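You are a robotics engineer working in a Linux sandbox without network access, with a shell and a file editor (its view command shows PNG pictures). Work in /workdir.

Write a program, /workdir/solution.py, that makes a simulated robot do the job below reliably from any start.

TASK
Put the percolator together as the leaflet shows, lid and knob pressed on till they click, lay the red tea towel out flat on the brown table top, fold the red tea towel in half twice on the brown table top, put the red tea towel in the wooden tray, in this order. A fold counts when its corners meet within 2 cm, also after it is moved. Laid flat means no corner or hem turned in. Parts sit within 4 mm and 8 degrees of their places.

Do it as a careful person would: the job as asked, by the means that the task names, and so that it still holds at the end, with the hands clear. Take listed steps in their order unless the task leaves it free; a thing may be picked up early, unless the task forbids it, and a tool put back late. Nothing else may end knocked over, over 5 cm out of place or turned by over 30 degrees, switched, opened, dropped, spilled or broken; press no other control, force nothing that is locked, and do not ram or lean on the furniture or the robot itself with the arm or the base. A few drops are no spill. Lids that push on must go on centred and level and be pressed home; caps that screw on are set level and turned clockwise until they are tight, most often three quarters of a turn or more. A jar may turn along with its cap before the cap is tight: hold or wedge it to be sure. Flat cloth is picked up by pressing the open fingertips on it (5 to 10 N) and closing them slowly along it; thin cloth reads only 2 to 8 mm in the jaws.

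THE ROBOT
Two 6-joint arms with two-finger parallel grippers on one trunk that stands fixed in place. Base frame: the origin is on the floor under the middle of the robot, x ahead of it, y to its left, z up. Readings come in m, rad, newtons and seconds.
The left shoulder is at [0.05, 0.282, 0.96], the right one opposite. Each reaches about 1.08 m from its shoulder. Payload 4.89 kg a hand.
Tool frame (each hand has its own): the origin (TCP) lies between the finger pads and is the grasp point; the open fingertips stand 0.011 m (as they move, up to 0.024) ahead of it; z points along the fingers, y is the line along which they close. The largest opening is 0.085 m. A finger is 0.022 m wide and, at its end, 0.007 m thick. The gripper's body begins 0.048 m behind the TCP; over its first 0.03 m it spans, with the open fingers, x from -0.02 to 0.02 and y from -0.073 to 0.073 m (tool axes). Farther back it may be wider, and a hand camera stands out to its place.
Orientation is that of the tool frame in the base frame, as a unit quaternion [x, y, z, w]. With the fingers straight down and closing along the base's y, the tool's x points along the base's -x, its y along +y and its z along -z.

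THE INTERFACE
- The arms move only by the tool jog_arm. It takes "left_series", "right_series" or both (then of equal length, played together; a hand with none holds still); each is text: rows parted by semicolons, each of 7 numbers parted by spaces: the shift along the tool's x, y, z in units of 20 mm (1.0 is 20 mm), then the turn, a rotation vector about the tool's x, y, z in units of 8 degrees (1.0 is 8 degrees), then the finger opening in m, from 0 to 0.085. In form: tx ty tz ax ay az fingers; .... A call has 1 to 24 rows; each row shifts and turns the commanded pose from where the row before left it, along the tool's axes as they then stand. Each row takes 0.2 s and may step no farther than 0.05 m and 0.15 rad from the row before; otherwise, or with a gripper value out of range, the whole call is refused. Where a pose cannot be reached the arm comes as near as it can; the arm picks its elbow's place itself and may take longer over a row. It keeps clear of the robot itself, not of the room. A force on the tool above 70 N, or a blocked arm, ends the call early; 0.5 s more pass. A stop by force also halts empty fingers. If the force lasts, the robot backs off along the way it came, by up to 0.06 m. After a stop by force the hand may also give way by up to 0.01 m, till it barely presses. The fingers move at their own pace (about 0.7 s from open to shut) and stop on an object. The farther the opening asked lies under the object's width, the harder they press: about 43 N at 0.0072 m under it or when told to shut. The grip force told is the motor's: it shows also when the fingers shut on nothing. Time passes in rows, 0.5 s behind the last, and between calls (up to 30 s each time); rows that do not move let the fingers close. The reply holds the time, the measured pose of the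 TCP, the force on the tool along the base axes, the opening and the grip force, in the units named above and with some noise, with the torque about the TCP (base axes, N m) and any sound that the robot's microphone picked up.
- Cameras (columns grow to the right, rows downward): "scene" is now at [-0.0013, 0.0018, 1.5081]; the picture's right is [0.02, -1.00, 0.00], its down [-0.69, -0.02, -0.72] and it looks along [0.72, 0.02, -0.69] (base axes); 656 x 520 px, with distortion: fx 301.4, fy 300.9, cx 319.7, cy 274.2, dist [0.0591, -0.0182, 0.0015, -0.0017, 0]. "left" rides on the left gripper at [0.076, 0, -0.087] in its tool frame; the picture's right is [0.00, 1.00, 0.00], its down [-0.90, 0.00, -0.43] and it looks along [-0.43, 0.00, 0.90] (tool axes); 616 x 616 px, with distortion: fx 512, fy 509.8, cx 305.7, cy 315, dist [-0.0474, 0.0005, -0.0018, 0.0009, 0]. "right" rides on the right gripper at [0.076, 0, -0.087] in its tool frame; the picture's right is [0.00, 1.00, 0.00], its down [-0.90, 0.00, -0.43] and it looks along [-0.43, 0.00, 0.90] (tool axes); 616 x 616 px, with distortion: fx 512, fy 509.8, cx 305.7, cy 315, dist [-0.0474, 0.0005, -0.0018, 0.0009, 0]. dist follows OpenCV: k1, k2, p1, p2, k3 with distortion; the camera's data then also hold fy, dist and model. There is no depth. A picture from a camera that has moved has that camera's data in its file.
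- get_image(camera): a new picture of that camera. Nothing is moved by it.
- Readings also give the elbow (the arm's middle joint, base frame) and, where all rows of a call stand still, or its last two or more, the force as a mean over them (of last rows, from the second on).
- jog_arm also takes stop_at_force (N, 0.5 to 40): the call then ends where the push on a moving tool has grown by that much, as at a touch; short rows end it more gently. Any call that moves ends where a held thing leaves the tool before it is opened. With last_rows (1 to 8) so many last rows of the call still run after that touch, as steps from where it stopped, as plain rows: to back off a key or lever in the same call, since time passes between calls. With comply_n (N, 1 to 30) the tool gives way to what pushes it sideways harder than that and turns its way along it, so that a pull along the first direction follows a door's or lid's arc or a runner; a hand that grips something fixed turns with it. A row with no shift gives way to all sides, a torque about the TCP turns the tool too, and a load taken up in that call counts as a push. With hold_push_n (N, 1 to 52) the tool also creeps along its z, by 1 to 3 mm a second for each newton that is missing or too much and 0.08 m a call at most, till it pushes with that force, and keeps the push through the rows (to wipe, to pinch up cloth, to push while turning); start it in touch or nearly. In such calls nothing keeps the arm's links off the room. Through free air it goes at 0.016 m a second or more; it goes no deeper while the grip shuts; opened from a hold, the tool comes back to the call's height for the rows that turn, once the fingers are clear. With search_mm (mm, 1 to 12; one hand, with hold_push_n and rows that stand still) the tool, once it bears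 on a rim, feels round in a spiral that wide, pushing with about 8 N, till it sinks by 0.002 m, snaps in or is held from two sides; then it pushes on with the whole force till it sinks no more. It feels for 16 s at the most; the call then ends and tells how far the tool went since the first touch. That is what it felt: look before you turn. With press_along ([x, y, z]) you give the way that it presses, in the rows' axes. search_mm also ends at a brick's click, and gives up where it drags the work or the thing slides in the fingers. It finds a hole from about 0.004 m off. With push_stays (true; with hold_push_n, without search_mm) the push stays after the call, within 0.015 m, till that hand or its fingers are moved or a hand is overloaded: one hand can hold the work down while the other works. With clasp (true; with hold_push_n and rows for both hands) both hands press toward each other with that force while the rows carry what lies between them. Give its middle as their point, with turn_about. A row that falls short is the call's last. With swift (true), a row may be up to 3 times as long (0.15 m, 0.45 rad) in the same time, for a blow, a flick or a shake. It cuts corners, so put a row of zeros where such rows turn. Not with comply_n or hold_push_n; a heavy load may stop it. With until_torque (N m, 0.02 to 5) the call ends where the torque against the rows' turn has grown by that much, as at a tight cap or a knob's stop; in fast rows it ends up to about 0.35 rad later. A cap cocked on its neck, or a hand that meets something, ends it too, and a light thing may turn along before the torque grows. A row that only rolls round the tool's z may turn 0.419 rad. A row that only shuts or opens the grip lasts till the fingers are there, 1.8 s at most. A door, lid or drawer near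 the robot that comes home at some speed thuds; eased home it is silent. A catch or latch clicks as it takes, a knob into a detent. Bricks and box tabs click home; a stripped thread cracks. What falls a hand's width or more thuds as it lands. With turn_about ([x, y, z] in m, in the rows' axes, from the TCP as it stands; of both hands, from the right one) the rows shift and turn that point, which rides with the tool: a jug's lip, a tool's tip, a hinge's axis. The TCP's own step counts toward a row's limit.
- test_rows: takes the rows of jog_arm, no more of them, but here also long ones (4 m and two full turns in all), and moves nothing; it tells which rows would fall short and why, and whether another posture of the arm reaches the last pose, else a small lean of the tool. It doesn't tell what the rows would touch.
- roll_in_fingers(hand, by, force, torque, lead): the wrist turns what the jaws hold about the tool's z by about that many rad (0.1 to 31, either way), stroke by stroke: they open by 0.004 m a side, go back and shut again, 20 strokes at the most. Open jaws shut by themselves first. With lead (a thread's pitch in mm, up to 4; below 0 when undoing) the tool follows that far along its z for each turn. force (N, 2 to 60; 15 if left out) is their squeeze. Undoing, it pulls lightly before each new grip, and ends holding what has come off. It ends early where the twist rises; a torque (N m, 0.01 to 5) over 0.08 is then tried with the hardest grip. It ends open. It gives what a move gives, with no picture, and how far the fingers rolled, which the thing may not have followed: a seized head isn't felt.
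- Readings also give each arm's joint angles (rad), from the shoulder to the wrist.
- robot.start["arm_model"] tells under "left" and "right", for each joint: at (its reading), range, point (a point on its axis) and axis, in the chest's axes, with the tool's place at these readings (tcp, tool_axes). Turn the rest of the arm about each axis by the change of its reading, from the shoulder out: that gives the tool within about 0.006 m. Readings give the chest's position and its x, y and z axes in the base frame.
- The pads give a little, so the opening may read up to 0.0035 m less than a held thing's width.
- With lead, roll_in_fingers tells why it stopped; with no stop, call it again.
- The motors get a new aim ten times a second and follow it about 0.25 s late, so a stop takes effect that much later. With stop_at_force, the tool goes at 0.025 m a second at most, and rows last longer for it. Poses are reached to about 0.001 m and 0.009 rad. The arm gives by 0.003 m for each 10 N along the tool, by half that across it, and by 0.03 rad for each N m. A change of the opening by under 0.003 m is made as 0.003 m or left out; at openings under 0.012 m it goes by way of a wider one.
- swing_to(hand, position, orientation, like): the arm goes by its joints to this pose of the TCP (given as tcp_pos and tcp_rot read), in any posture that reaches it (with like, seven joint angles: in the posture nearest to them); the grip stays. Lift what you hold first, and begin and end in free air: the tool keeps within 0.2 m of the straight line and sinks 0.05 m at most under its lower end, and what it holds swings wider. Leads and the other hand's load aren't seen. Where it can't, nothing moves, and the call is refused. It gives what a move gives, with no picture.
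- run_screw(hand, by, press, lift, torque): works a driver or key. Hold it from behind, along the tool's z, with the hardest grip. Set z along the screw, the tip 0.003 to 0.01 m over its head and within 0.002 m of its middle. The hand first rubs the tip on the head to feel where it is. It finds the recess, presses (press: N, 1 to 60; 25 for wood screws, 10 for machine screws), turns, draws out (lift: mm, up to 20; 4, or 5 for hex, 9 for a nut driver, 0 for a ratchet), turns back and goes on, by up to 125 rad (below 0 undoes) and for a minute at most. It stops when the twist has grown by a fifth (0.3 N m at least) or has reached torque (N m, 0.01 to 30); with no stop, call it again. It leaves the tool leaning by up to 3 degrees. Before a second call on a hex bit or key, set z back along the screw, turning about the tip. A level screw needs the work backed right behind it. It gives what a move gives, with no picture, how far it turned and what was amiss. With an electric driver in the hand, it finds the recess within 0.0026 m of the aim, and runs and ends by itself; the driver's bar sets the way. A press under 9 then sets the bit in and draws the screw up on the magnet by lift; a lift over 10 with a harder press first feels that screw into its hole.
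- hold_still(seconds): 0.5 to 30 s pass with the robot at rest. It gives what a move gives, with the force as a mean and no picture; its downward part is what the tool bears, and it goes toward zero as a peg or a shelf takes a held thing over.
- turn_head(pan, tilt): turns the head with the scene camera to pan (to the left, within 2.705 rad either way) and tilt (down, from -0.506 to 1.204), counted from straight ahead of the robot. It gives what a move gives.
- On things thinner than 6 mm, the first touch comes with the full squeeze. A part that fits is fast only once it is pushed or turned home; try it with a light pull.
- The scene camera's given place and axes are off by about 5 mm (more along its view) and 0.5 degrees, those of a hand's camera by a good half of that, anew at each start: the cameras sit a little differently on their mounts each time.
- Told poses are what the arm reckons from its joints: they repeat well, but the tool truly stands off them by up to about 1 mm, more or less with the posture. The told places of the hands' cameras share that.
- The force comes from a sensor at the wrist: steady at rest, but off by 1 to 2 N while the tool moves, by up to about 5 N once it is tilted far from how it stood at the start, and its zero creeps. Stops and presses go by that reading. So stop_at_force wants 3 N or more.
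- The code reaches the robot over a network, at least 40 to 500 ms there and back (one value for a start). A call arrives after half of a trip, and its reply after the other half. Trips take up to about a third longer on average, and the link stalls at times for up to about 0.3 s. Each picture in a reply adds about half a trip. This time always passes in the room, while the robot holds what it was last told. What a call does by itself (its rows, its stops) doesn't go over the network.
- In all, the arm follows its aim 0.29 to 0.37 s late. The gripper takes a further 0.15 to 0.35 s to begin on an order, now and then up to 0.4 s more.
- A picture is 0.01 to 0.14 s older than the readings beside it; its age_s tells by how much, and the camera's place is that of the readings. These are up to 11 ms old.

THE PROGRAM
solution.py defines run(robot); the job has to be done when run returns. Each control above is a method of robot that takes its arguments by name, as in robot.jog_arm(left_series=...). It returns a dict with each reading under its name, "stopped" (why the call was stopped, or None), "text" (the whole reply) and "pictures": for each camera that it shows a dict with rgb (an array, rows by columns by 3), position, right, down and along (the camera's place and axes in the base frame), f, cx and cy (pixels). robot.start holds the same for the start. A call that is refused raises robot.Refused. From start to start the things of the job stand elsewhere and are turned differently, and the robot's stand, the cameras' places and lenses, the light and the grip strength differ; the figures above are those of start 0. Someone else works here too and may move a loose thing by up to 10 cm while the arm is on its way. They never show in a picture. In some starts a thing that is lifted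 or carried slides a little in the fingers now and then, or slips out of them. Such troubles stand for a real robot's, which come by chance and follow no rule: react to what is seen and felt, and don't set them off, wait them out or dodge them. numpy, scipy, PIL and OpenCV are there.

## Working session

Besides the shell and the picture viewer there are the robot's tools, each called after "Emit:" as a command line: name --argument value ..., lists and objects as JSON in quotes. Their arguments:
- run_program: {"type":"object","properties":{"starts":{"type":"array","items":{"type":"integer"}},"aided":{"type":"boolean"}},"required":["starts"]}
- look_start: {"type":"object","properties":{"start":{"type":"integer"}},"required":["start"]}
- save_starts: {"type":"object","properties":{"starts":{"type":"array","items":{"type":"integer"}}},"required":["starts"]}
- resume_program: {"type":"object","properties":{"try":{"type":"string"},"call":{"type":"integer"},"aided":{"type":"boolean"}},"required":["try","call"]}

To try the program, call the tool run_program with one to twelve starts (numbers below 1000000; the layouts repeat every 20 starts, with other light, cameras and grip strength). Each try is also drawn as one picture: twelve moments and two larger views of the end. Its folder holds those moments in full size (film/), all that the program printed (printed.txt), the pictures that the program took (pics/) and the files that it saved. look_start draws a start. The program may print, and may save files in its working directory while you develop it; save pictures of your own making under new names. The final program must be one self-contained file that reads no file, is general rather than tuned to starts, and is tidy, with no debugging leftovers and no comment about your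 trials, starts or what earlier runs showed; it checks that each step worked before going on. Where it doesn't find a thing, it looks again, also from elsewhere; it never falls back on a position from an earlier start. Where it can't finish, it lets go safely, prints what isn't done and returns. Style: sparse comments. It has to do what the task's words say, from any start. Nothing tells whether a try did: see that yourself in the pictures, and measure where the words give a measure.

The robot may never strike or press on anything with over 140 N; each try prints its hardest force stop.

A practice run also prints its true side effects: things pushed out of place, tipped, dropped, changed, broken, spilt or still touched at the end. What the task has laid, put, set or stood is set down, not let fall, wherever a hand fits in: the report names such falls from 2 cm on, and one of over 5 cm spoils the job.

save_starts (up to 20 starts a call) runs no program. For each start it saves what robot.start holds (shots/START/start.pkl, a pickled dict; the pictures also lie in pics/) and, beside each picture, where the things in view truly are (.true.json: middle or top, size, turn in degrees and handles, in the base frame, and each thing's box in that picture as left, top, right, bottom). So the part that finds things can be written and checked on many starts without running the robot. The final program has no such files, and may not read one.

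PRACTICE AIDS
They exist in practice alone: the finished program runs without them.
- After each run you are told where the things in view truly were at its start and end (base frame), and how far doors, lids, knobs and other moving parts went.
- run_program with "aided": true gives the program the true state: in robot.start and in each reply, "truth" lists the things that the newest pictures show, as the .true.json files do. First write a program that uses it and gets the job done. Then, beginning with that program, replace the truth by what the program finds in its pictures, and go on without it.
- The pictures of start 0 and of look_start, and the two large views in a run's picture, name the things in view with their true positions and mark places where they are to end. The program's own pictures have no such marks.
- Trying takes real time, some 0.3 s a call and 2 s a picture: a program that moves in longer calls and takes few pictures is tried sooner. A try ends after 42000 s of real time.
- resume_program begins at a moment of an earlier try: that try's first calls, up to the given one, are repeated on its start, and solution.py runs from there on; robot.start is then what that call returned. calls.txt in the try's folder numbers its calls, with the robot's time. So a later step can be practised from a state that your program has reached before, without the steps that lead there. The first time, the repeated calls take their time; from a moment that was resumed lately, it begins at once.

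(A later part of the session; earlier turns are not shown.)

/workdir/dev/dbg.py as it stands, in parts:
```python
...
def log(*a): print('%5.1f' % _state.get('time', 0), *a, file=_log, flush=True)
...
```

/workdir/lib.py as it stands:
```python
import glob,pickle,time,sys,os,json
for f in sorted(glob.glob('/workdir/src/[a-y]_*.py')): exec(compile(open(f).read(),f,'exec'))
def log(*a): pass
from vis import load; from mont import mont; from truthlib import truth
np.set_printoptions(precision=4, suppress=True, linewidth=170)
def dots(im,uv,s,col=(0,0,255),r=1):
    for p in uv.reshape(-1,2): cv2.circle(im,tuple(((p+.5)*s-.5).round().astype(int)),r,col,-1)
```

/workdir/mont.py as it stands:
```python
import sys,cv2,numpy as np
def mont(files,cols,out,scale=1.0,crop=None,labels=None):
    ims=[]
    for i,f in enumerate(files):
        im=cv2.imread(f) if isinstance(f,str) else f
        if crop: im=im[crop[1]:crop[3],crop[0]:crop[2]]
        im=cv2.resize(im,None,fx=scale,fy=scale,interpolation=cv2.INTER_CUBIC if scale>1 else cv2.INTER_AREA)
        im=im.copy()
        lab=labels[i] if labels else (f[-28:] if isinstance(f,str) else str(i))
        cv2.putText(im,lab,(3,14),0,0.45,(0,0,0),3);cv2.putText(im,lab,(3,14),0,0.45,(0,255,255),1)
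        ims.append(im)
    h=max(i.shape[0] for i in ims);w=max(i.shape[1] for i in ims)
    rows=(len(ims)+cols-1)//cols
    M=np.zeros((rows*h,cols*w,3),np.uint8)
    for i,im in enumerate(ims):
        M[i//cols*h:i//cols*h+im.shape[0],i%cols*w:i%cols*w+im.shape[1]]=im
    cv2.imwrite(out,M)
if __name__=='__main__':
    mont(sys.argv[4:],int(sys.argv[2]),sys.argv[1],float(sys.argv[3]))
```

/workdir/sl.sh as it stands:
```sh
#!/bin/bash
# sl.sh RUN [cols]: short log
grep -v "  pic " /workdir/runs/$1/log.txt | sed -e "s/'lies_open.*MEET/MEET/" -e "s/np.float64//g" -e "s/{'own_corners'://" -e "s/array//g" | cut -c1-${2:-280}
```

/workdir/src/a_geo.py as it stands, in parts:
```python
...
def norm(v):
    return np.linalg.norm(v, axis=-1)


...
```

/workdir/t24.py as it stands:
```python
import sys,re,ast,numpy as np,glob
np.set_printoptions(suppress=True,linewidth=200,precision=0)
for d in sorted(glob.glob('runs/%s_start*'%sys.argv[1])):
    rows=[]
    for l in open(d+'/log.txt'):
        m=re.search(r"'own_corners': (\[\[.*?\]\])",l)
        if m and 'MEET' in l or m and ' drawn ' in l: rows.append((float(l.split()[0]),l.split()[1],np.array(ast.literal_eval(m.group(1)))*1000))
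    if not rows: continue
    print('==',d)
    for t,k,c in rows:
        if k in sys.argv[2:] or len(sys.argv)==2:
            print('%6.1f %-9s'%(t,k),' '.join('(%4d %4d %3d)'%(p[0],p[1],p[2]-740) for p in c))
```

```bash
cd /workdir && cat t23.py; ./sl.sh 042_start131 200 | tail -42
```

```text
# t23.py RUN...: plan crops (2 px/mm) after fold 2, before the stow and in the tray
exec(open('sv.py').read().split("if __name__")[0])
ims=[];labels=[]
def crop(run,f,K,h):
    v=view_of(run,f); s=see_towel([v],h); c=s.centre
    r,q=np.mgrid[0:520,0:400]; P=np.dstack([c[0]-(r-260)/2000,c[1]-(q-200)/2000,np.full(r.shape,TABLE+h)])
    im=cv2.remap(v.rgb,v.project(P).astype(np.float32),None,cv2.INTER_CUBIC)[...,::-1].copy()
    for k in K if K is not None else []: cv2.circle(im,(int(200-(k[1]-c[1])*2000),int(260-(k[0]-c[0])*2000)),3,(255,0,0),-1)
    cv2.line(im,(10,510),(50,510),(255,255,255),3)
    return im
for run in sys.argv[1:]:
    ev=events(run); turned=False
    for i,e in enumerate(ev):
        if e['what']=='turned': turned=True
        if e['what']=='round': turned=False
        if turned and e['what']=='sight' and len(e['pics'])>1:
            if ev[i+2]['what']=='folded?' or ev[i+1]['what']=='folded?' or '-a' in run: ims.append(crop(run,e['pics'][-1],e['K'],0.003)); labels.append('%s %.0f'%(run[-3:],e['t']))
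        if e['what']=='stowed?':
            ims.append(crop(run,next(x['pics'][-1] for x in ev[i::-1] if x['pics']),ev[i+1]['K'],0.012)); labels.append('%s tray'%run[-3:])
cols=4 if len(ims)<9 else 6; mont(ims,cols,'v/a.png',1600/cols/400,labels=labels)
500.1 edge? [ 0.6294 -0.029 ] 3.96531533127989
503.3 moved? 0.0 0.04 0.28 14852 992
510.0 stroked [(([ 0.6186, -0.0198,  0.7568]), 75.7, ([ 2., -1.,  5.]))]  [[0.849, 0.077, 0.741], [0.581, 0.077, 0.727], [0.571, 0.08, 0.733], [0.842, 0.085, 0.741]], MEET [ 11  12 261 268 271 278]
515.0 sight True [ 0.7284 -0.0188] [([0.85, -0.122], 89, (0.64)), ([0.845, 0.088], 95, (-0.15))]  [[0.849, 0.077, 0.741], [0.585, 0.078, 0.723], [0.574, 0.08, 0.727], [0.842, 0.085, 0.741]], 'lies_ope
515.0 edge? [ 0.569  -0.0181] -0.24659213403175978
526.9 round [(([0.5914, 0.0605, 0.7453]), 85.3, ([ 3., -2., -1.])), (([ 0.5928, -0.0984,  0.7455]), 85.3, ([ 3.,  1., -2.]))]  [[0.849, 0.077, 0.741], [0.585, 0.078, 0.723], [0.574, 0.08, 0.727], [0.8
531.3 gripped [(([0.5709, 0.0694, 0.7517]), 3.2, ([ 4., -2.,  1.])), (([ 0.5709, -0.107 ,  0.7518]), 2.9, ([ 3.,  2., -1.]))]  [[0.848, 0.078, 0.741], [0.578, 0.079, 0.75], [0.566, 0.078, 0.755], [0.8
534.7 drawn [-0.0766  0.0003] [-0.0805  0.003   0.9169]  [[0.767, 0.082, 0.741], [0.5, 0.079, 0.762], [0.49, 0.079, 0.768], [0.759, 0.089, 0.741]], 'lies_open': 0.52, 'top_z': 0.768}
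540.2 turned [(([0.7316, 0.0729, 0.7823]), 2.9), (([ 0.7347, -0.1044,  0.7824]), 2.9)]  [[0.767, 0.081, 0.741], [0.729, 0.082, 0.778], [0.734, 0.082, 0.784], [0.759, 0.089, 0.741]], MEET [ 8 11 48 50 
540.2 down [(([0.7316, 0.0729, 0.7823]), 2.9, ([ 2., -0.,  2.])), (([ 0.7347, -0.1044,  0.7824]), 2.9, ([ 3.,  0., -3.]))]  [[0.767, 0.081, 0.741], [0.729, 0.082, 0.778], [0.734, 0.082, 0.783], [0.759
542.4 opened [(([0.7378, 0.0717, 0.7771]), 15.9, ([2., 0., 1.])), (([ 0.7408, -0.1033,  0.7779]), 15.9, ([ 3., -0., -2.]))]  [[0.766, 0.082, 0.741], [0.733, 0.074, 0.78], [0.747, 0.077, 0.78], [0.758,
549.2 sight True [ 0.6974 -0.0162] [([0.631, -0.121], 94, (0.66)), ([0.625, 0.088], 86, (0.4)), ([0.769, -0.118], 96, (0.17)), ([0.763, 0.091], 93, (-0.08))]  [[0.766, 0.082, 0.741], [0.746, 0.08, 0.7
549.2 swivel? 89.06080467316951
562.8 stroked [(([ 0.7369, -0.0203,  0.7581]), 75.7, ([0., 0., 7.]))]  [[0.646, 0.057, 0.742], [0.645, 0.035, 0.755], [0.645, 0.049, 0.745], [0.638, 0.05, 0.742]], MEET [ 8  9 11 17 21 26]
564.3   !! 339 ['stopped in row 5 (left hand): the held thing left the tool; the commanded pose is now the measured one']
567.3 sight True [ 0.7385 -0.0202] [([0.631, -0.084], 89, (0.65)), ([0.846, -0.094], 84, (0.16)), ([0.634, 0.052], 98, (-0.67)), ([0.841, 0.046], 106, (-0.82)), ([0.848, 0.034], 127, (-2.61))]  [[0.64
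567.3 swivel? 2.426351097245117
567.3 folded? [6.0702 5.3371] 0.957 ('W', ([143., 139., 141.]), 'D', ([212., 210., 210.]))  [[0.644, 0.056, 0.741], [0.643, 0.034, 0.756], [0.642, 0.048, 0.744], [0.635, 0.049, 0.741]], MEET [ 8  9 11
567.3 edge? [ 0.6336 -0.0162] -2.1402664996896608
570.4 moved? 0.0 0.04 0.24 13535 1006
577.1 stroked [(([ 0.619 , -0.0198,  0.7591]), 75.1, ([ 2., -0.,  5.]))]  [[0.575, 0.052, 0.735], [0.575, 0.03, 0.754], [0.574, 0.045, 0.745], [0.569, 0.045, 0.732]], MEET [10 12 14 18 27 29]
582.1 sight True [ 0.6925 -0.0197] [([0.781, -0.087], 87, (0.39)), ([0.773, 0.051], 103, (-0.44))]  [[0.578, 0.051, 0.728], [0.573, 0.031, 0.746], [0.575, 0.045, 0.735], [0.573, 0.045, 0.725]], 'lies_
582.1 edge? [ 0.5678 -0.0186] -0.5054683505471431
582.1 tray [0.813 0.486] 0.6267439126968384 Oblong(centre=([0.7958, 0.4865]), along=([0.9414, 0.3373]), length=0.286, width=0.216) 0.625
586.0 tray [0.837 0.486] 0.750717043876648 Oblong(centre=([0.82  , 0.4869]), along=([0.9415, 0.3371]), length=0.286, width=0.216) 0.55
595.5 round [(([0.5905, 0.0265, 0.7456]), 84.7, ([ 3., -2., -1.]))]  [[0.578, 0.051, 0.728], [0.573, 0.031, 0.746], [0.575, 0.045, 0.735], [0.573, 0.045, 0.725]], MEET [ 8 10 10 18 25 27]
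599.2 gripped [(([0.5706, 0.0388, 0.7524]), 4.3, ([ 3., -3.,  5.]))]  [[0.574, 0.052, 0.752], [0.57, 0.035, 0.753], [0.571, 0.047, 0.754], [0.566, 0.046, 0.754]], MEET [ 5  6 10 12 12 17]
603.4 raised [(([ 0.6939, -0.0231,  1.0074]), 4.1)]  [[0.698, -0.01, 1.01], [0.694, -0.027, 1.006], [0.696, -0.016, 1.01], [0.692, -0.017, 1.013]], MEET [ 5  6 10 12 12 18]
609.6 hung [(([0.9149, 0.4597, 1.0347]), 4.1)]  [[0.914, 0.473, 1.038], [0.916, 0.456, 1.033], [0.915, 0.467, 1.038], [0.911, 0.464, 1.04]], MEET [ 5  6 10 12 12 18]
609.6 tray [0.81  0.489] 0.6406862139701843 Oblong(centre=([0.7956, 0.4865]), along=([0.9409, 0.3387]), length=0.286, width=0.216) 0.625
613.5 drawn [(([0.8374, 0.4773, 0.8991]), 4.1)]  [[0.836, 0.491, 0.902], [0.839, 0.473, 0.898], [0.837, 0.484, 0.902], [0.834, 0.481, 0.904]], MEET [ 5  7 10 11 12 19]
616.7 down [(([0.7302, 0.5027, 0.7879]), 4.1, ([ 1., -1.,  0.]))]  [[0.729, 0.516, 0.791], [0.732, 0.499, 0.787], [0.73, 0.509, 0.791], [0.726, 0.507, 0.793]], MEET [ 5  7 10 11 12 18]
618.9 opened [(([0.7299, 0.5027, 0.7878]), 15.9, ([ 1., -1., -0.]))]  [[0.724, 0.517, 0.788], [0.736, 0.496, 0.786], [0.728, 0.51, 0.789], [0.721, 0.508, 0.79]], MEET [ 7  8 10 16 20 24]
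620.9 tray [0.813 0.486] 0.42190316319465637 Oblong(centre=([0.7976, 0.4796]), along=([0.9432, 0.3322]), length=0.286, width=0.216) 0.65
625.4 tray [0.84  0.486] 0.544780433177948 Oblong(centre=([0.8201, 0.4871]), along=([0.9415, 0.3371]), length=0.286, width=0.216) 0.5125
625.4 stowed? [0.1127 0.0916]
625.4 folded? [8.2132 8.4728] 0.928 ('W', ([143., 142., 146.]), 'D', ([208., 208., 208.]))  [[0.706, 0.525, 0.745], [0.72, 0.504, 0.762], [0.714, 0.519, 0.752], [0.704, 0.519, 0.746]], MEET [ 6 12 12 
630.3 locate pot 0.02 [ 0.8524 -0.4598  0.8583] 0.75
636.4 pull True [ 0.6  1.1 -3.3] [-0.2412  0.2117  0.5039]
641.6 slid [ 0.3 -1.6 -0.3] [ 68.0588 282.9117   0.4039]
644.4 locate pot 0.01 [ 0.9205 -0.1774  0.858 ] 0.74
644.4 seated [  0.0542  -0.076  136.9756] 0.97 {'centre': [0.921, -0.178, 0.89], 'tilt': 0, 'foot_top_z': [0.877, 0.903]}
```

```bash
cd /workdir && for s in 127 128 129 130 131 132 133 134 135; do python3 t24.py 042 | awk -v s="start$s" '/^==/{p=index($0,s)>0} p' | awk '/==/{print;next} /folded\?/{n++} n>=1' | grep -vE "raised|hung|round" | cut -c1-90 | head -22; done
```

```text
== runs/042_start127
 478.5 folded?   ( 902   92   5) ( 630   70   3) ( 626   71   1) ( 899   89   3)
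 488.4 stroked   ( 847   83   6) ( 572   78  -4) ( 574   78 -15) ( 844   80   4)
 509.6 gripped   ( 842   86   5) ( 567   78  19) ( 581   81   4) ( 839   83   3)
 513.0 drawn     ( 761   87   6) ( 492   78  32) ( 502   80  15) ( 758   84   4)
 518.5 turned    ( 754   91   6) ( 732   79  43) ( 721   80  30) ( 749   89   3)
 518.5 down      ( 754   91   6) ( 732   79  43) ( 721   80  30) ( 749   89   3)
 520.8 opened    ( 754   91   5) ( 743   78  36) ( 723   77  30) ( 749   89   3)
 540.9 stroked   ( 639   53   3) ( 650   57   6) ( 647   46  19) ( 640   48   1)
 545.9 folded?   ( 634   50   3) ( 645   54   5) ( 643   44  19) ( 636   45   1)
 555.9 stroked   ( 571   51  -8) ( 578   55   5) ( 577   43  19) ( 573   43 -10)
 578.0 gripped   ( 565   52  14) ( 575   58  15) ( 572   52  16) ( 583   37   7)
 591.7 drawn     ( 855  421 169) ( 866  420 165) ( 860  417 165) ( 858  407 149)
 594.9 down      ( 806  520  57) ( 817  519  53) ( 811  515  53) ( 809  506  37)
 597.2 opened    ( 807  524  53) ( 820  520  50) ( 817  514  53) ( 807  509  34)
 602.7 folded?   ( 795  542  10) ( 810  538  11) ( 805  531  21) ( 791  539   9)
== runs/042_start128
 578.5 folded?   ( 627   68   3) ( 897   92   3) ( 901   90   1) ( 627   71   1)
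 591.0 stroked   ( 571   79  -9) ( 842   83   4) ( 846   82   1) ( 572   82 -12)
 619.0 gripped   ( 564   77  14) ( 837   75   5) ( 841   74   1) ( 567   76  12)
 623.9 drawn     ( 491   78  30) ( 760   69   5) ( 764   67   1) ( 493   76  27)
 630.0 turned    ( 728   60  47) ( 760   69   5) ( 764   67   1) ( 728   59  48)
 630.0 down      ( 728   60  47) ( 760   69   5) ( 764   67   1) ( 728   59  48)
 634.0 opened    ( 741   56  42) ( 760   68   5) ( 764   67   1) ( 734   55  45)
 658.5 stroked   ( 653   52   4) ( 640   52   3) ( 641   55   1) ( 654   43  10)
 664.0 folded?   ( 649   50   4) ( 635   50   3) ( 636   53   1) ( 649   42  10)
 676.2 stroked   ( 581   46   7) ( 567   45   6) ( 571   48  -8) ( 581   38   8)
 703.4 gripped   ( 578   48  13) ( 566   46  16) ( 567   48  14) ( 578   41  13)
 721.3 drawn     ( 953  472 159) ( 945  465 167) ( 944  468 167) ( 954  465 157)
 725.2 down      ( 847  502  48) ( 839  495  56) ( 838  498  55) ( 848  495  45)
 728.3 opened    ( 845  503  44) ( 838  496  52) ( 835  498  50) ( 847  496  42)
 736.2 folded?   ( 835  511  11) ( 820  508  10) ( 818  510   5) ( 836  503  13)
== runs/042_start129
 587.2 folded?   ( 629   66  11) ( 899   91   5) ( 904   91   1) ( 631   67   5)
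 597.2 stroked   ( 566   76   0) ( 841   84   6) ( 846   83   1) ( 573   77 -11)
 618.8 gripped   ( 567   76  15) ( 841   84   6) ( 846   83   1) ( 571   76  13)
 622.2 drawn     ( 492   77  30) ( 761   88   6) ( 766   88   1) ( 495   77  27)
 627.7 turned    ( 740   74  43) ( 761   88   8) ( 767   88   1) ( 739   74  44)
 627.7 down      ( 740   74  43) ( 761   88   8) ( 767   88   1) ( 739   74  44)
 630.0 opened    ( 747   66  43) ( 761   89   6) ( 766   88   1) ( 743   69  41)
 650.3 stroked   ( 655   52   7) ( 642   51   6) ( 642   56   1) ( 653   44   8)
 655.0 folded?   ( 651   50   8) ( 637   48   6) ( 638   52   1) ( 649   41  10)
 665.0 stroked   ( 580   49   9) ( 567   46   7) ( 570   52  -7) ( 578   41   8)
 686.8 gripped   ( 578   52  14) ( 566   48  16) ( 575   52  12) ( 575   44  14)
 700.6 drawn     ( 894  331 161) ( 885  326 168) ( 891  331 162) ( 891  322 160)
 703.8 down      ( 803  390  51) ( 793  385  57) ( 799  390  52) ( 800  382  49)
 706.1 opened    ( 802  392  46) ( 792  385  55) ( 794  392  49) ( 799  382  45)
 712.2 folded?   ( 789  400  13) ( 772  397  13) ( 772  401   5) ( 788  391  14)
== runs/042_start130
 425.9 folded?   ( 901   87   1) ( 626   70   1) ( 626   68   3) ( 899   90   2)
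 437.1 stroked   ( 847   80   1) ( 572   79 -13) ( 570   78  -7) ( 845   83   3)
 462.7 gripped   ( 841   75   1) ( 570   77  12) ( 565   77  14) ( 839   78   3)
 466.9 drawn     ( 765   70   1) ( 495   77  26) ( 492   77  29) ( 763   73   3)
 472.6 turned    ( 765   70   1) ( 727   67  44) ( 728   68  45) ( 763   73   3)
 472.6 down      ( 765   70   1) ( 727   67  45) ( 728   68  45) ( 763   73   3)
 475.6 opened    ( 765   70   1) ( 732   64  40) ( 740   65  40) ( 763   73   3)
 498.7 stroked   ( 627  -10   1) ( 670   52   6) ( 666   59   3) ( 625  -12   3)
 504.5 folded?   ( 626  -11   1) ( 667   53   6) ( 664   59   3) ( 624  -13   3)
 519.7 over      ( 626  -11   1) ( 667   53   6) ( 664   59   3) ( 624  -13   3)
 533.5 shut      ( 620  -13   1) ( 660   53   6) ( 657   59   3) ( 619  -13   3)
 535.5 lifted    ( 618  -15   1) ( 657   51   6) ( 654   58   3) ( 617  -15   3)
 559.0 over      ( 856  -43   7) ( 710  106   1) ( 706  116   2) ( 848  -42  10)
 572.4 shut      ( 859  -32   1) ( 709   97   1) ( 705  104   2) ( 878  -12   3)
 574.3 lifted    ( 862  -33   1) ( 709   97   1) ( 705  104   2) ( 876  -11   4)
 592.5 down      ( 887 -184   1) ( 798   32   6) ( 789   48   3) ( 882 -144  10)
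 595.3 opened    ( 890 -192   3) ( 793   17   3) ( 786   31   1) ( 881 -145  11)
 601.9 down      ( 890 -192   3) ( 793   17   3) ( 786   31   1) ( 881 -145  11)
 606.0 opened    ( 888 -192   2) ( 793   17   3) ( 786   31   1) ( 874 -143   3)
 619.1 over      ( 888 -192   2) ( 793   17   3) ( 786   31   1) ( 874 -143   3)
 632.5 shut      ( 884 -196   2) ( 793   -6   3) ( 783    7   1) ( 876 -162   3)
== runs/042_start131
 500.1 folded?   ( 902   86   1) ( 630   71   1) ( 624   71   5) ( 895   93   1)
 510.0 stroked   ( 849   77   1) ( 581   77 -13) ( 571   80  -7) ( 842   85   1)
 531.3 gripped   ( 848   78   1) ( 578   79  10) ( 566   78  15) ( 841   86   1)
 534.7 drawn     ( 767   82   1) ( 500   79  22) ( 490   79  28) ( 759   89   1)
 540.2 turned    ( 767   81   1) ( 729   82  38) ( 734   82  44) ( 759   89   1)
 540.2 down      ( 767   81   1) ( 729   82  38) ( 734   82  43) ( 759   89   1)
 542.4 opened    ( 766   82   1) ( 733   74  40) ( 747   77  40) ( 758   89   1)
 562.8 stroked   ( 646   57   2) ( 645   35  15) ( 645   49   5) ( 638   50   2)
 567.3 folded?   ( 644   56   1) ( 643   34  16) ( 642   48   4) ( 635   49   1)
 577.1 stroked   ( 575   52  -5) ( 575   30  14) ( 574   45   5) ( 569   45  -8)
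 599.2 gripped   ( 574   52  12) ( 570   35  13) ( 571   47  14) ( 566   46  14)
 613.5 drawn     ( 836  491 162) ( 839  473 158) ( 837  484 162) ( 834  481 164)
 616.7 down      ( 729  516  51) ( 732  499  47) ( 730  509  51) ( 726  507  53)
 618.9 opened    ( 724  517  48) ( 736  496  46) ( 728  510  49) ( 721  508  50)
 625.4 folded?   ( 706  525   5) ( 720  504  22) ( 714  519  12) ( 704  519   6)
== runs/042_start132
 751.1 folded?   ( 627   65   4) ( 899   90   6) ( 898   91   1) ( 623   65   3)
 761.2 stroked   ( 569   79  -5) ( 842   89   6) ( 841   89   1) ( 580   79 -28)
 782.2 gripped   ( 568   81  14) ( 841   90   7) ( 841   90   1) ( 585   78   7)
 785.7 drawn     ( 491   80  27) ( 761   85   7) ( 761   86   1) ( 506   77  17)
 791.2 turned    ( 734   77  45) ( 760   85   7) ( 760   86   1) ( 723   76  31)
 791.2 down      ( 734   77  45) ( 760   85   7) ( 760   86   1) ( 723   76  31)
 793.6 opened    ( 746   74  41) ( 761   85   7) ( 760   86   1) ( 723   77  29)
 813.9 stroked   ( 646   58   5) ( 638   53   6) ( 637   53   1) ( 644   37  11)
 818.8 folded?   ( 645   57   5) ( 636   52   6) ( 636   51   1) ( 642   36  12)
 829.0 stroked   ( 575   53   4) ( 566   48   1) ( 569   47  -9) ( 574   33  12)
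 851.9 gripped   ( 571   54  18) ( 565   55  17) ( 584   43   9) ( 566   36  15)
 866.6 drawn     ( 944  434 169) ( 938  432 172) ( 951  430 153) ( 945  416 163)
 869.9 down      ( 836  445  57) ( 830  443  60) ( 843  441  40) ( 837  427  51)
 877.1 opened    ( 840  445  60) ( 835  442  62) ( 839  441  37) ( 842  425  53)
 884.0 folded?   ( 817  458  11) ( 809  455  10) ( 810  455   5) ( 822  435  17)
== runs/042_start133
 454.2 folded?   ( 624   68   4) ( 899   89   1) ( 902   95   2) ( 627   70   7)
 465.1 stroked   ( 580   75 -27) ( 843   81   1) ( 846   87   2) ( 568   76  -1)
 488.3 gripped   ( 581   73   7) ( 839   76   1) ( 842   82   2) ( 570   76  12)
 492.3 drawn     ( 503   72  20) ( 762   64   1) ( 766   70   2) ( 493   76  27)
 498.1 turned    ( 731   59  34) ( 758   66   1) ( 761   72   3) ( 737   62  40)
 498.1 down      ( 731   59  34) ( 758   66   1) ( 761   72   3) ( 737   62  40)
 501.1 opened    ( 741   53  36) ( 758   66   1) ( 761   72   3) ( 746   54  43)
 523.0 stroked   ( 655   42   9) ( 647   53   1) ( 642   56   3) ( 651   54   8)
 527.7 folded?   ( 650   40   6) ( 642   50   1) ( 637   53   3) ( 645   51   8)
 538.4 stroked   ( 579   38   7) ( 574   48  -7) ( 568   51  -6) ( 575   49   9)
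 564.0 gripped   ( 577   40  13) ( 571   47  13) ( 566   51  16) ( 573   50  15)
 579.0 drawn     ( 830  444 156) ( 830  452 162) ( 828  454 167) ( 833  452 163)
 582.5 down      ( 773  537  45) ( 772  546  51) ( 771  548  56) ( 776  546  52)
 584.9 opened    ( 772  539  44) ( 770  549  47) ( 768  551  53) ( 776  545  51)
 590.9 folded?   ( 767  552  11) ( 761  569   5) ( 758  571   7) ( 767  565  12)
== runs/042_start134
 488.9 folded?   ( 630   68   4) ( 900   90   5) ( 900   94   8) ( 628   71   7)
 501.7 stroked   ( 575   75 -19) ( 842   82   6) ( 842   86   8) ( 574   78 -18)
 529.3 gripped   ( 568   71  12) ( 836   78   6) ( 835   82   8) ( 560   69  15)
 534.6 drawn     ( 493   71  27) ( 758   76   7) ( 756   81   8) ( 487   70  32)
 540.9 turned    ( 720   70  45) ( 758   76   6) ( 756   81   8) ( 723   68  48)
 540.9 down      ( 720   70  45) ( 758   76   7) ( 756   81   8) ( 723   68  48)
 545.2 opened    ( 730   65  41) ( 758   76   6) ( 756   81   8) ( 735   62  45)
 570.5 stroked   ( 648   40   6) ( 641   54   6) ( 636   52   7) ( 654   52   6)
 576.9 folded?   ( 647   40   6) ( 640   53   6) ( 636   52   7) ( 653   51   5)
 589.7 stroked   ( 578   38   4) ( 571   52  -3) ( 567   50  -4) ( 584   50   4)
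 618.1 gripped   ( 576   39  13) ( 569   52  14) ( 565   50  15) ( 582   50  12)
 635.3 drawn     ( 862  360 157) ( 860  372 166) ( 857  370 169) ( 869  370 158)
 639.5 down      ( 779  433  46) ( 777  445  55) ( 774  443  58) ( 787  443  47)
 642.5 opened    ( 780  434  43) ( 778  444  53) ( 775  441  56) ( 786  443  43)
 650.2 folded?   ( 771  446  10) ( 758  462  12) ( 756  461  13) ( 776  456   9)
== runs/042_start135
 604.2 folded?   ( 905   95   2) ( 634   74   2) ( 629   70   1) ( 899   91   1)
 615.0 stroked   ( 848   86   2) ( 573   79  -2) ( 573   75 -13) ( 843   82   1)
 637.6 gripped   ( 843   83   2) ( 569   80  14) ( 566   75   9) ( 838   80   1)
 641.3 drawn     ( 763   83   2) ( 493   81  27) ( 488   75  23) ( 759   79   1)
 646.8 turned    ( 761   83   2) ( 724   78  40) ( 724   74  43) ( 757   80   1)
 646.8 down      ( 761   83   2) ( 724   78  40) ( 724   74  43) ( 757   80   1)
 649.5 opened    ( 762   83   2) ( 732   74  38) ( 734   69  39) ( 758   80   1)
 670.9 stroked   ( 637   56   3) ( 639   36   8) ( 644   36  10) ( 641   51   1)
 675.7 folded?   ( 636   55   3) ( 638   35   6) ( 642   35   8) ( 639   51   1)
 686.2 stroked   ( 569   54  -4) ( 571   35   4) ( 574   34   6) ( 576   47 -11)
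 709.5 gripped   ( 566   55  17) ( 567   37  13) ( 570   36  13) ( 574   50  12)
 724.1 drawn     ( 821  432 171) ( 820  416 160) ( 822  415 158) ( 825  430 161)
 727.5 down      ( 724  486  59) ( 723  470  49) ( 726  470  47) ( 728  484  50)
 729.9 opened    ( 721  488  56) ( 722  470  47) ( 725  469  45) ( 723  486  46)
 736.5 folded?   ( 702  503   7) ( 707  480  11) ( 712  478  12) ( 704  499   5)
```

```bash
cd /workdir && python3 t23.py 042_start125 042_start126 042_start127 042_start128 042_start129 042_start131 && cat big.py sv.py
```

```text
# big.py RUN n n n ... : pictures at a larger size
import sys,glob
from mont import mont
import cv2
fs=[glob.glob('runs/%s/pics/%03d_*.png'%(sys.argv[1],int(n)))[0] for n in sys.argv[2:]]
cols=2 if len(fs) in(2,4) else 3
mont([cv2.resize(cv2.imread(f),(616,616)) for f in fs],cols,'v/a.png',min(1.25,1500/cols/616),labels=[f.split('/')[-1][:-4] for f in fs])
# sv.py RUN [t0 t1] [all]: plan views of every survey and the scene pictures, with true corners (numbers) and found tips
exec(open('lib.py').read())
import re
def events(run):
    run='runs/'+run
    fs=[f for f in sorted(glob.glob(run+'/pics/*.png'),key=lambda f:int(os.path.basename(f).split('_')[0])) if not os.path.basename(f).startswith('000')]
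    out=[];recent=[]
    for l in open(run+'/log.txt'):
        if l[5:].startswith('   pic '): recent.append(fs.pop(0)); continue
        m=re.match(r'\s*([\d.]+) (\S+)',l)
        if not m: continue
        k=re.search(r"'own_corners': (\[\[.*?\]\])",l)
        out.append(dict(t=float(m.group(1)),what=m.group(2),pics=recent,K=k and np.array(eval(k.group(1))),line=l)); recent=[]
    return out
_seats={}
def view_of(run,f,width=OPEN):
    c=f.split('_')[-1][:-4]
    if c=='scene': return View(load(f))
    if (run,c) not in _seats:
        g='runs/%s/pics/000_%s.png'%(run,c)
        if not os.path.exists(g) or camera_seat(load(g)) is None: g=sorted(glob.glob('runs/*_start%s/pics/000_%s.png'%(run.split('start')[-1],c)))[0]
        _seats[run,c]=camera_seat(load(g)) or (MOUNT_AT,MOUNT)
    return hand_view(load(f),_seats[run,c],width)
def plan_pic(views,K=None,sight=None):
    im=np.zeros(PLAN_SIZE+(3,),np.uint8)
    for v in views:
        rgb,sh=plan_of(v); im[sh]=rgb[sh]
    im=np.ascontiguousarray(im[::-1,::-1,::-1])
    px=lambda p:(int(PLAN_SIZE[1]-1-(p[1]-PLAN_AT[1])*1000),int(PLAN_SIZE[0]-1-(p[0]-PLAN_AT[0])*1000))
    if sight:
        cv2.drawContours(im,[contour(np.ascontiguousarray(sight.mask[::-1,::-1]))],0,(255,255,0),1)
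        for t in sight.tips:
            if t.score>-0.7: cv2.circle(im,px(t.at),7,(0,255,0) if t.score>-0.1 else (0,160,255),2); cv2.putText(im,'%.1f'%t.score,tuple(np.add(px(t.at),(-15,25))),0,0.6,(0,255,0),2)
    if K is not None:
        for i,k in enumerate(K): cv2.circle(im,px(k),3,(255,0,0),-1); cv2.putText(im,str(i),tuple(np.add(px(k),(6,-6))),0,0.8,(255,80,0),2)
    return im[120:,480:1100]
if __name__=='__main__':
    run=sys.argv[1]; t0,t1=(float(sys.argv[2]),float(sys.argv[3])) if len(sys.argv)>3 else (0,1e9); ims=[];labels=[]
    for e in events(run):
        if not t0<=e['t']<=t1 or not e['pics']: continue
        if e['what']=='sight':
            fs=e['pics'][-2:]; fs=fs if len({f.split('_')[-1] for f in fs})==len(fs) else fs[-1:]
            vs=[view_of(run,f) for f in fs if 'scene' not in f]; ims.append(plan_pic(vs,e['K'],see_towel(vs))); labels.append('%.0f sight'%e['t'])
        elif e['what'] in('hung','covered'):
            ims.append(cv2.resize(cv2.imread(e['pics'][-1])[40:340,130:518],(620,480))); labels.append('%.0f %s'%(e['t'],e['what']))
        elif len(sys.argv)>4:
            for f in e['pics']: ims.append(cv2.resize(cv2.imread(f),(620,620))[70:550]); labels.append('%.0f %s %s'%(e['t'],e['what'],f.split('_')[-1][0]))
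    cols=5 if len(ims)>12 else 4 if len(ims)>6 else 3
    mont(ims,cols,'v/a.png',1600/cols/620,labels=labels)
```

View /workdir/v/a.png

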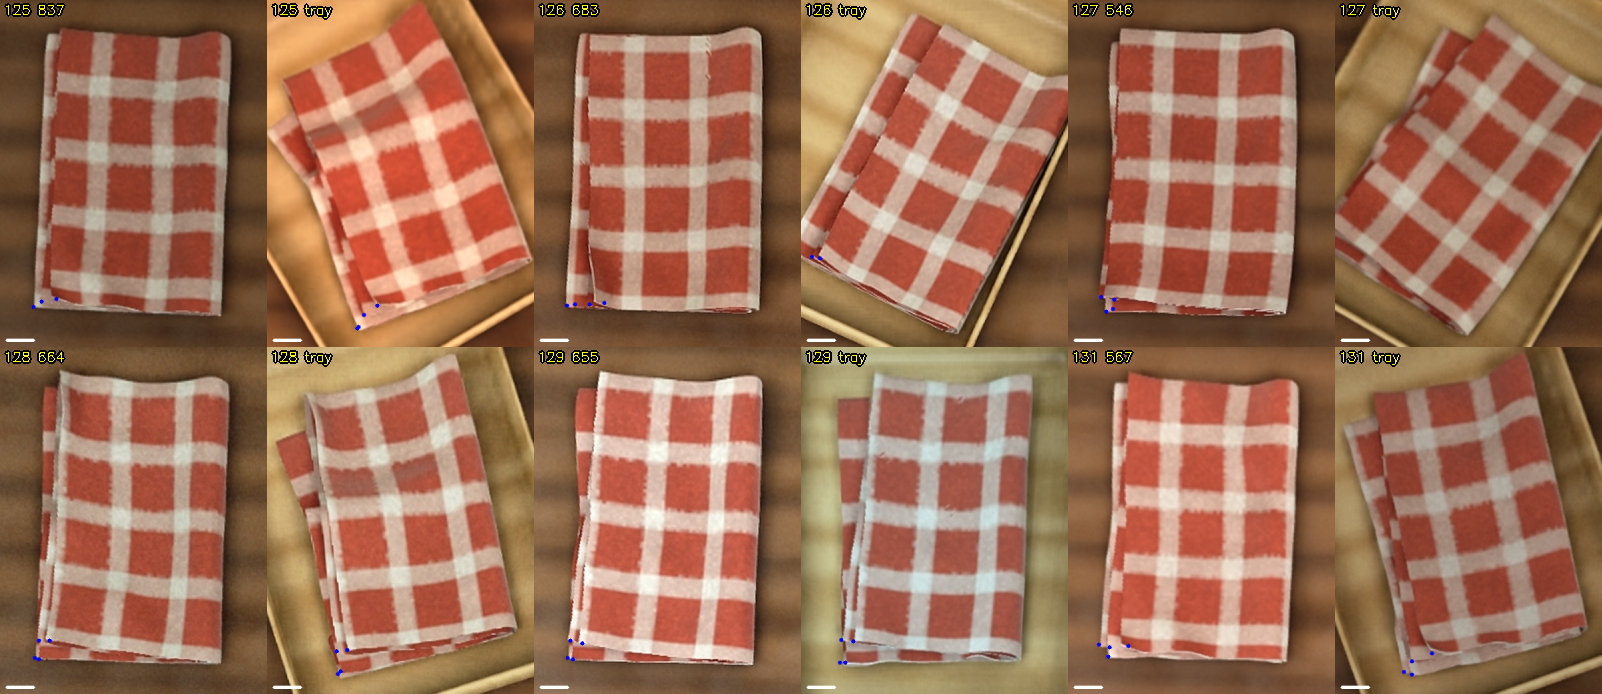

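```bash
cd /workdir && cat > t25.py <<'E'
# t25.py RUNNO: upper pair relative to lower pair in the packet's frame (fold direction, toward the open end), per stage
import sys,re,ast,numpy as np,glob
np.set_printoptions(suppress=True,linewidth=200,precision=0)
for d in sorted(glob.glob('runs/%s_start*'%sys.argv[1])):
    ev=[]
    for l in open(d+'/log.txt'):
        m=re.search(r"'own_corners': (\[\[.*?\]\])",l)
        if m: ev.append((float(l.split()[0]),l.split()[1],np.array(ast.literal_eval(m.group(1)))*1000,l))
        elif ' tray ' in l and 'along' in l: tray=np.array([float(x) for x in re.search(r'along=array\(\[(.*?)\]',l).group(1).split(',')]); tray*=np.sign(tray[0])
    for i,e in enumerate(ev):
        if e[1]!='turned': continue
        up=np.argsort(-e[2][:,2])[:2]; lo=[j for j in range(4) if j not in up]
        dr=next(x for x in ev[i::-1] if x[1]=='drawn'); up=up[np.argsort(-dr[2][up,2])]
        hx=float(re.search(r'array\(\[ ?([\d.]+)',e[3]).group(1))*1000
        out=['D=%.0f'%(e[2][lo,0].mean()-hx)]
        def rel(c,f,o): b=c[lo].mean(0); return ' '.join('(%3d %3d z%2d)'%((c[j]-b)[:2]@f,(c[j]-b)[:2]@o,c[j,2]-740) for j in up)
        s=next(x for x in ev[i:] if x[1]=='sight'); out.append('rel '+rel(s[2],[1,0],[0,1]))
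        fs=[x for x in ev[i:] if x[1]=='folded?'][:2]
        if fs: out.append('swiv '+rel(fs[0][2],[0,1],[-1,0]))
        if len(fs)>1: out.append('tray '+rel(fs[1][2],[-tray[1],tray[0]],-tray)+' max %.0f'%max(np.linalg.norm(a-b) for a in fs[1][2] for b in fs[1][2]))
        print(d[-3:],' | '.join(out))
E
python3 t25.py 042; grep -h "edge?" runs/042*/log.txt | cut -c1-60 | paste - - - - | head -14
```

```text
125 D=37 | rel ( -5  -4 z 8) (-15  -7 z13) | swiv ( -6  -4 z 8) (-17  -6 z13) | tray ( -8  -5 z12) (-20  -6 z17) max 25
126 D=37 | rel (-14  -2 z11) (-22  -4 z22) | swiv (-14   0 z11) (-25  -1 z23) | tray (-17   0 z15) (-23  -2 z18) max 26
127 D=22 | rel (  8 -10 z 5) (  0  -9 z18) | swiv (  6 -10 z 5) ( -3  -8 z19) | tray (  6 -15 z11) ( -2 -15 z21) max 20
128 D=38 | rel ( -2 -13 z 4) ( -7 -15 z10) | swiv ( -1 -13 z 4) ( -9 -13 z10) | tray ( -2 -15 z11) (-10 -14 z13) max 21
129 D=27 | rel (  0 -14 z 9) ( -7 -12 z11) | swiv (  0 -13 z 8) ( -9 -11 z10) | tray (  0 -17 z13) ( -8 -15 z14) max 21
130 D=39 | rel ( 56 -60 z 3) ( 49 -62 z 6) | swiv ( 71 -39 z 3) ( 65 -42 z 6)
131 D=31 | rel ( -3  -3 z 5) (-16  -5 z17) | swiv ( -4  -2 z 4) (-18  -3 z16) | tray ( -5  -7 z12) (-22  -8 z22) max 30
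132 D=29 | rel (  5  -8 z 5) (-14  -7 z11) | swiv (  5  -9 z 5) (-15  -6 z12) | tray (  0  -8 z11) (-23  -1 z17) max 26
133 D=23 | rel (  1  -7 z 7) ( -9 -12 z 6) | swiv (  0  -5 z 8) (-11 -10 z 6) | tray ( -1  -8 z12) (-13 -14 z11) max 21
134 D=39 | rel (  0 -15 z 5) (-11 -10 z 6) | swiv ( -1 -15 z 5) (-12  -9 z 6) | tray ( -2 -19 z 9) (-13 -16 z10) max 21
135 D=36 | rel (-16  -2 z 7) (-16  -6 z 8) | swiv (-18   0 z 6) (-18  -4 z 8) | tray (-21  -2 z11) (-23  -7 z12) max 27
766.5 edge? [ 0.6327 -0.0305] 3.696646777185043	781.7 edge? [ 0.5679 -0.0186] -0.1725401024888357	837.0 edge? [ 0.6323 -0.0182] -2.856046510751421	852.7 edge? [ 0.566  -0.0186] -0.6332599086729819
601.9 edge? [ 0.6341 -0.0268] 2.266155966475922	619.6 edge? [ 0.568  -0.0189] -0.12170958997057657	683.0 edge? [ 0.6313 -0.0213] -0.042272390029712816	700.5 edge? [ 0.5677 -0.0202] 0.1836834023279574
478.5 edge? [ 0.6329 -0.0288] 3.933240161458557	493.4 edge? [ 0.5683 -0.0193] 0.01523688722141872	545.9 edge? [ 0.6317 -0.0199] -0.98497582279758	560.9 edge? [ 0.5654 -0.0192] -1.0389147908926546
578.5 edge? [ 0.6327 -0.0309] 4.371139723759117	598.0 edge? [ 0.5687 -0.0189] -0.02476807017789279	664.0 edge? [ 0.6326 -0.016 ] -2.6506809132386375	682.2 edge? [ 0.5691 -0.0179] -1.370809841719911
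587.2 edge? [ 0.6346 -0.0295] 4.111125166167525	602.4 edge? [ 0.5688 -0.0181] -0.02589398798611811	655.0 edge? [ 0.6346 -0.0187] -2.215828061119603	670.0 edge? [ 0.5668 -0.0165] -1.2506995656500428
425.9 edge? [ 0.6307 -0.0304] 3.548248341236933	443.4 edge? [ 0.5688 -0.0193] -0.08306023702826633	500.1 edge? [ 0.6294 -0.029 ] 3.96531533127989	515.0 edge? [ 0.569  -0.0181] -0.24659213403175978
567.3 edge? [ 0.6336 -0.0162] -2.1402664996896608	582.1 edge? [ 0.5678 -0.0186] -0.5054683505471431	751.1 edge? [ 0.6337 -0.0345] 5.305842471419928	766.3 edge? [ 0.5714 -0.0187] 0.689063270712981
818.8 edge? [ 0.6334 -0.0168] -2.2285665101843137	834.1 edge? [ 0.5663 -0.019 ] -0.22148493802564373	454.2 edge? [ 0.6316 -0.0276] 4.005075103551885	470.4 edge? [ 0.5682 -0.0196] 0.4398808388963513
527.7 edge? [ 0.6352 -0.0183] -1.6881348543392385	544.6 edge? [ 0.5663 -0.0201] -0.3473725078986028	488.9 edge? [ 0.6332 -0.0277] 3.5790180922954904	508.0 edge? [ 0.5677 -0.0192] 0.028033699730964545
576.9 edge? [ 0.6338 -0.0177] -1.8018449121798237	596.0 edge? [ 0.5669 -0.0194] -0.6988145728795909	604.2 edge? [ 0.634  -0.0264] 3.4716938749226833	620.4 edge? [ 0.5687 -0.0186] -0.3280543581068278
675.7 edge? [ 0.6338 -0.0212] -0.5315243905790628	691.6 edge? [ 0.5669 -0.0219] -0.02980403861371533		
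```

```bash
cd /workdir && python3 sv.py 042_start130 455 505 all; ./sl.sh 042_start130 220 | awk '$1>455 && $1<506'
```

```text
458.1 round [(([0.5916, 0.0579, 0.7449]), 84.7, ([ 1., -2., -3.])), (([ 0.5933, -0.0979,  0.7461]), 85.1, ([1., 2., 2.]))]  [[0.846, 0.08, 0.741], [0.579, 0.08, 0.717], [0.578, 0.079, 0.72], [0.844, 0.083, 0.743]], MEET 
462.7 gripped [(([0.5706, 0.0678, 0.7514]), 2.4, ([ 1., -3., -2.])), (([ 0.5702, -0.1069,  0.7517]), 10.5, ([1., 2., 2.]))]  [[0.841, 0.075, 0.741], [0.57, 0.077, 0.752], [0.565, 0.077, 0.754], [0.839, 0.078, 0.743]], ME
466.9 drawn [-0.0745  0.0001] [-0.085  -0.0065 -2.1129]  [[0.765, 0.07, 0.741], [0.495, 0.077, 0.766], [0.492, 0.077, 0.769], [0.763, 0.073, 0.743]], 'lies_open': 0.49, 'top_z': 0.773}
472.6 turned [(([0.7247, 0.0584, 0.7828]), 2.4), (([ 0.7119, -0.1157,  0.7822]), 10.5)]  [[0.765, 0.07, 0.741], [0.727, 0.067, 0.784], [0.728, 0.068, 0.785], [0.763, 0.073, 0.743]], MEET [ 2  4 55 55 57 58]
472.6 down [(([0.7247, 0.0584, 0.7828]), 2.4, ([ 3., -2.,  1.])), (([ 0.7119, -0.1157,  0.7822]), 10.5, ([2., 0., 3.]))]  [[0.765, 0.07, 0.741], [0.727, 0.067, 0.785], [0.728, 0.068, 0.785], [0.763, 0.073, 0.743]], MEET 
475.6 opened [(([0.7314, 0.0572, 0.7782]), 15.7, ([ 3., -1.,  0.])), (([ 0.7184, -0.1148,  0.7775]), 16.1, ([ 2., -0.,  1.]))]  [[0.765, 0.07, 0.741], [0.732, 0.064, 0.78], [0.74, 0.065, 0.78], [0.763, 0.073, 0.743]], ME
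483.2 sight True [ 0.7175 -0.0486] [([0.752, -0.181], 88, (0.73)), ([0.628, -0.135], 95, (0.55)), ([0.818, 0.011], 91, (0.51)), ([0.763, 0.069], 90, (0.34)), ([0.662, 0.07], 95, (0.0))]  [[0.764, 0.069, 0.741], [0.813, 0
483.2 swivel? 109.20397526626721
498.7 stroked [(([ 0.7512, -0.0201,  0.7583]), 76.3, ([-0., -0.,  9.]))]  [[0.627, -0.01, 0.741], [0.67, 0.052, 0.746], [0.666, 0.059, 0.743], [0.625, -0.012, 0.743]], MEET [ 3  9 76 78 79 82]
500.5   !! 285 ['stopped in row 5 (left hand): the held thing left the tool; the commanded pose is now the measured one']
504.5 sight True [ 0.7498 -0.0205] [([0.866, 0.051], 90, (0.73)), ([0.663, 0.058], 94, (0.47)), ([0.623, -0.012], 88, (0.19)), ([0.654, -0.109], 93, (0.1)), ([0.867, -0.079], 89, (0.07))]  [[0.626, -0.011, 0.741], [0.667
504.5 swivel? 0.0
504.5 folded? [33.5 27.5] 0.808 ('W', ([136., 153., 135.]), 'D', ([205., 224., 206.]))  [[0.626, -0.011, 0.741], [0.667, 0.053, 0.746], [0.664, 0.059, 0.743], [0.624, -0.013, 0.743]], MEET [ 3  7 76 79 80 82]
504.5 AGAIN (whole) the fold is not true
504.5 tray [0.948 0.42 ] 0.5611671805381775 Oblong(centre=([0.9127, 0.4099]), along=([ 0.8744, -0.4851]), length=0.286, width=0.216) 0.725
```

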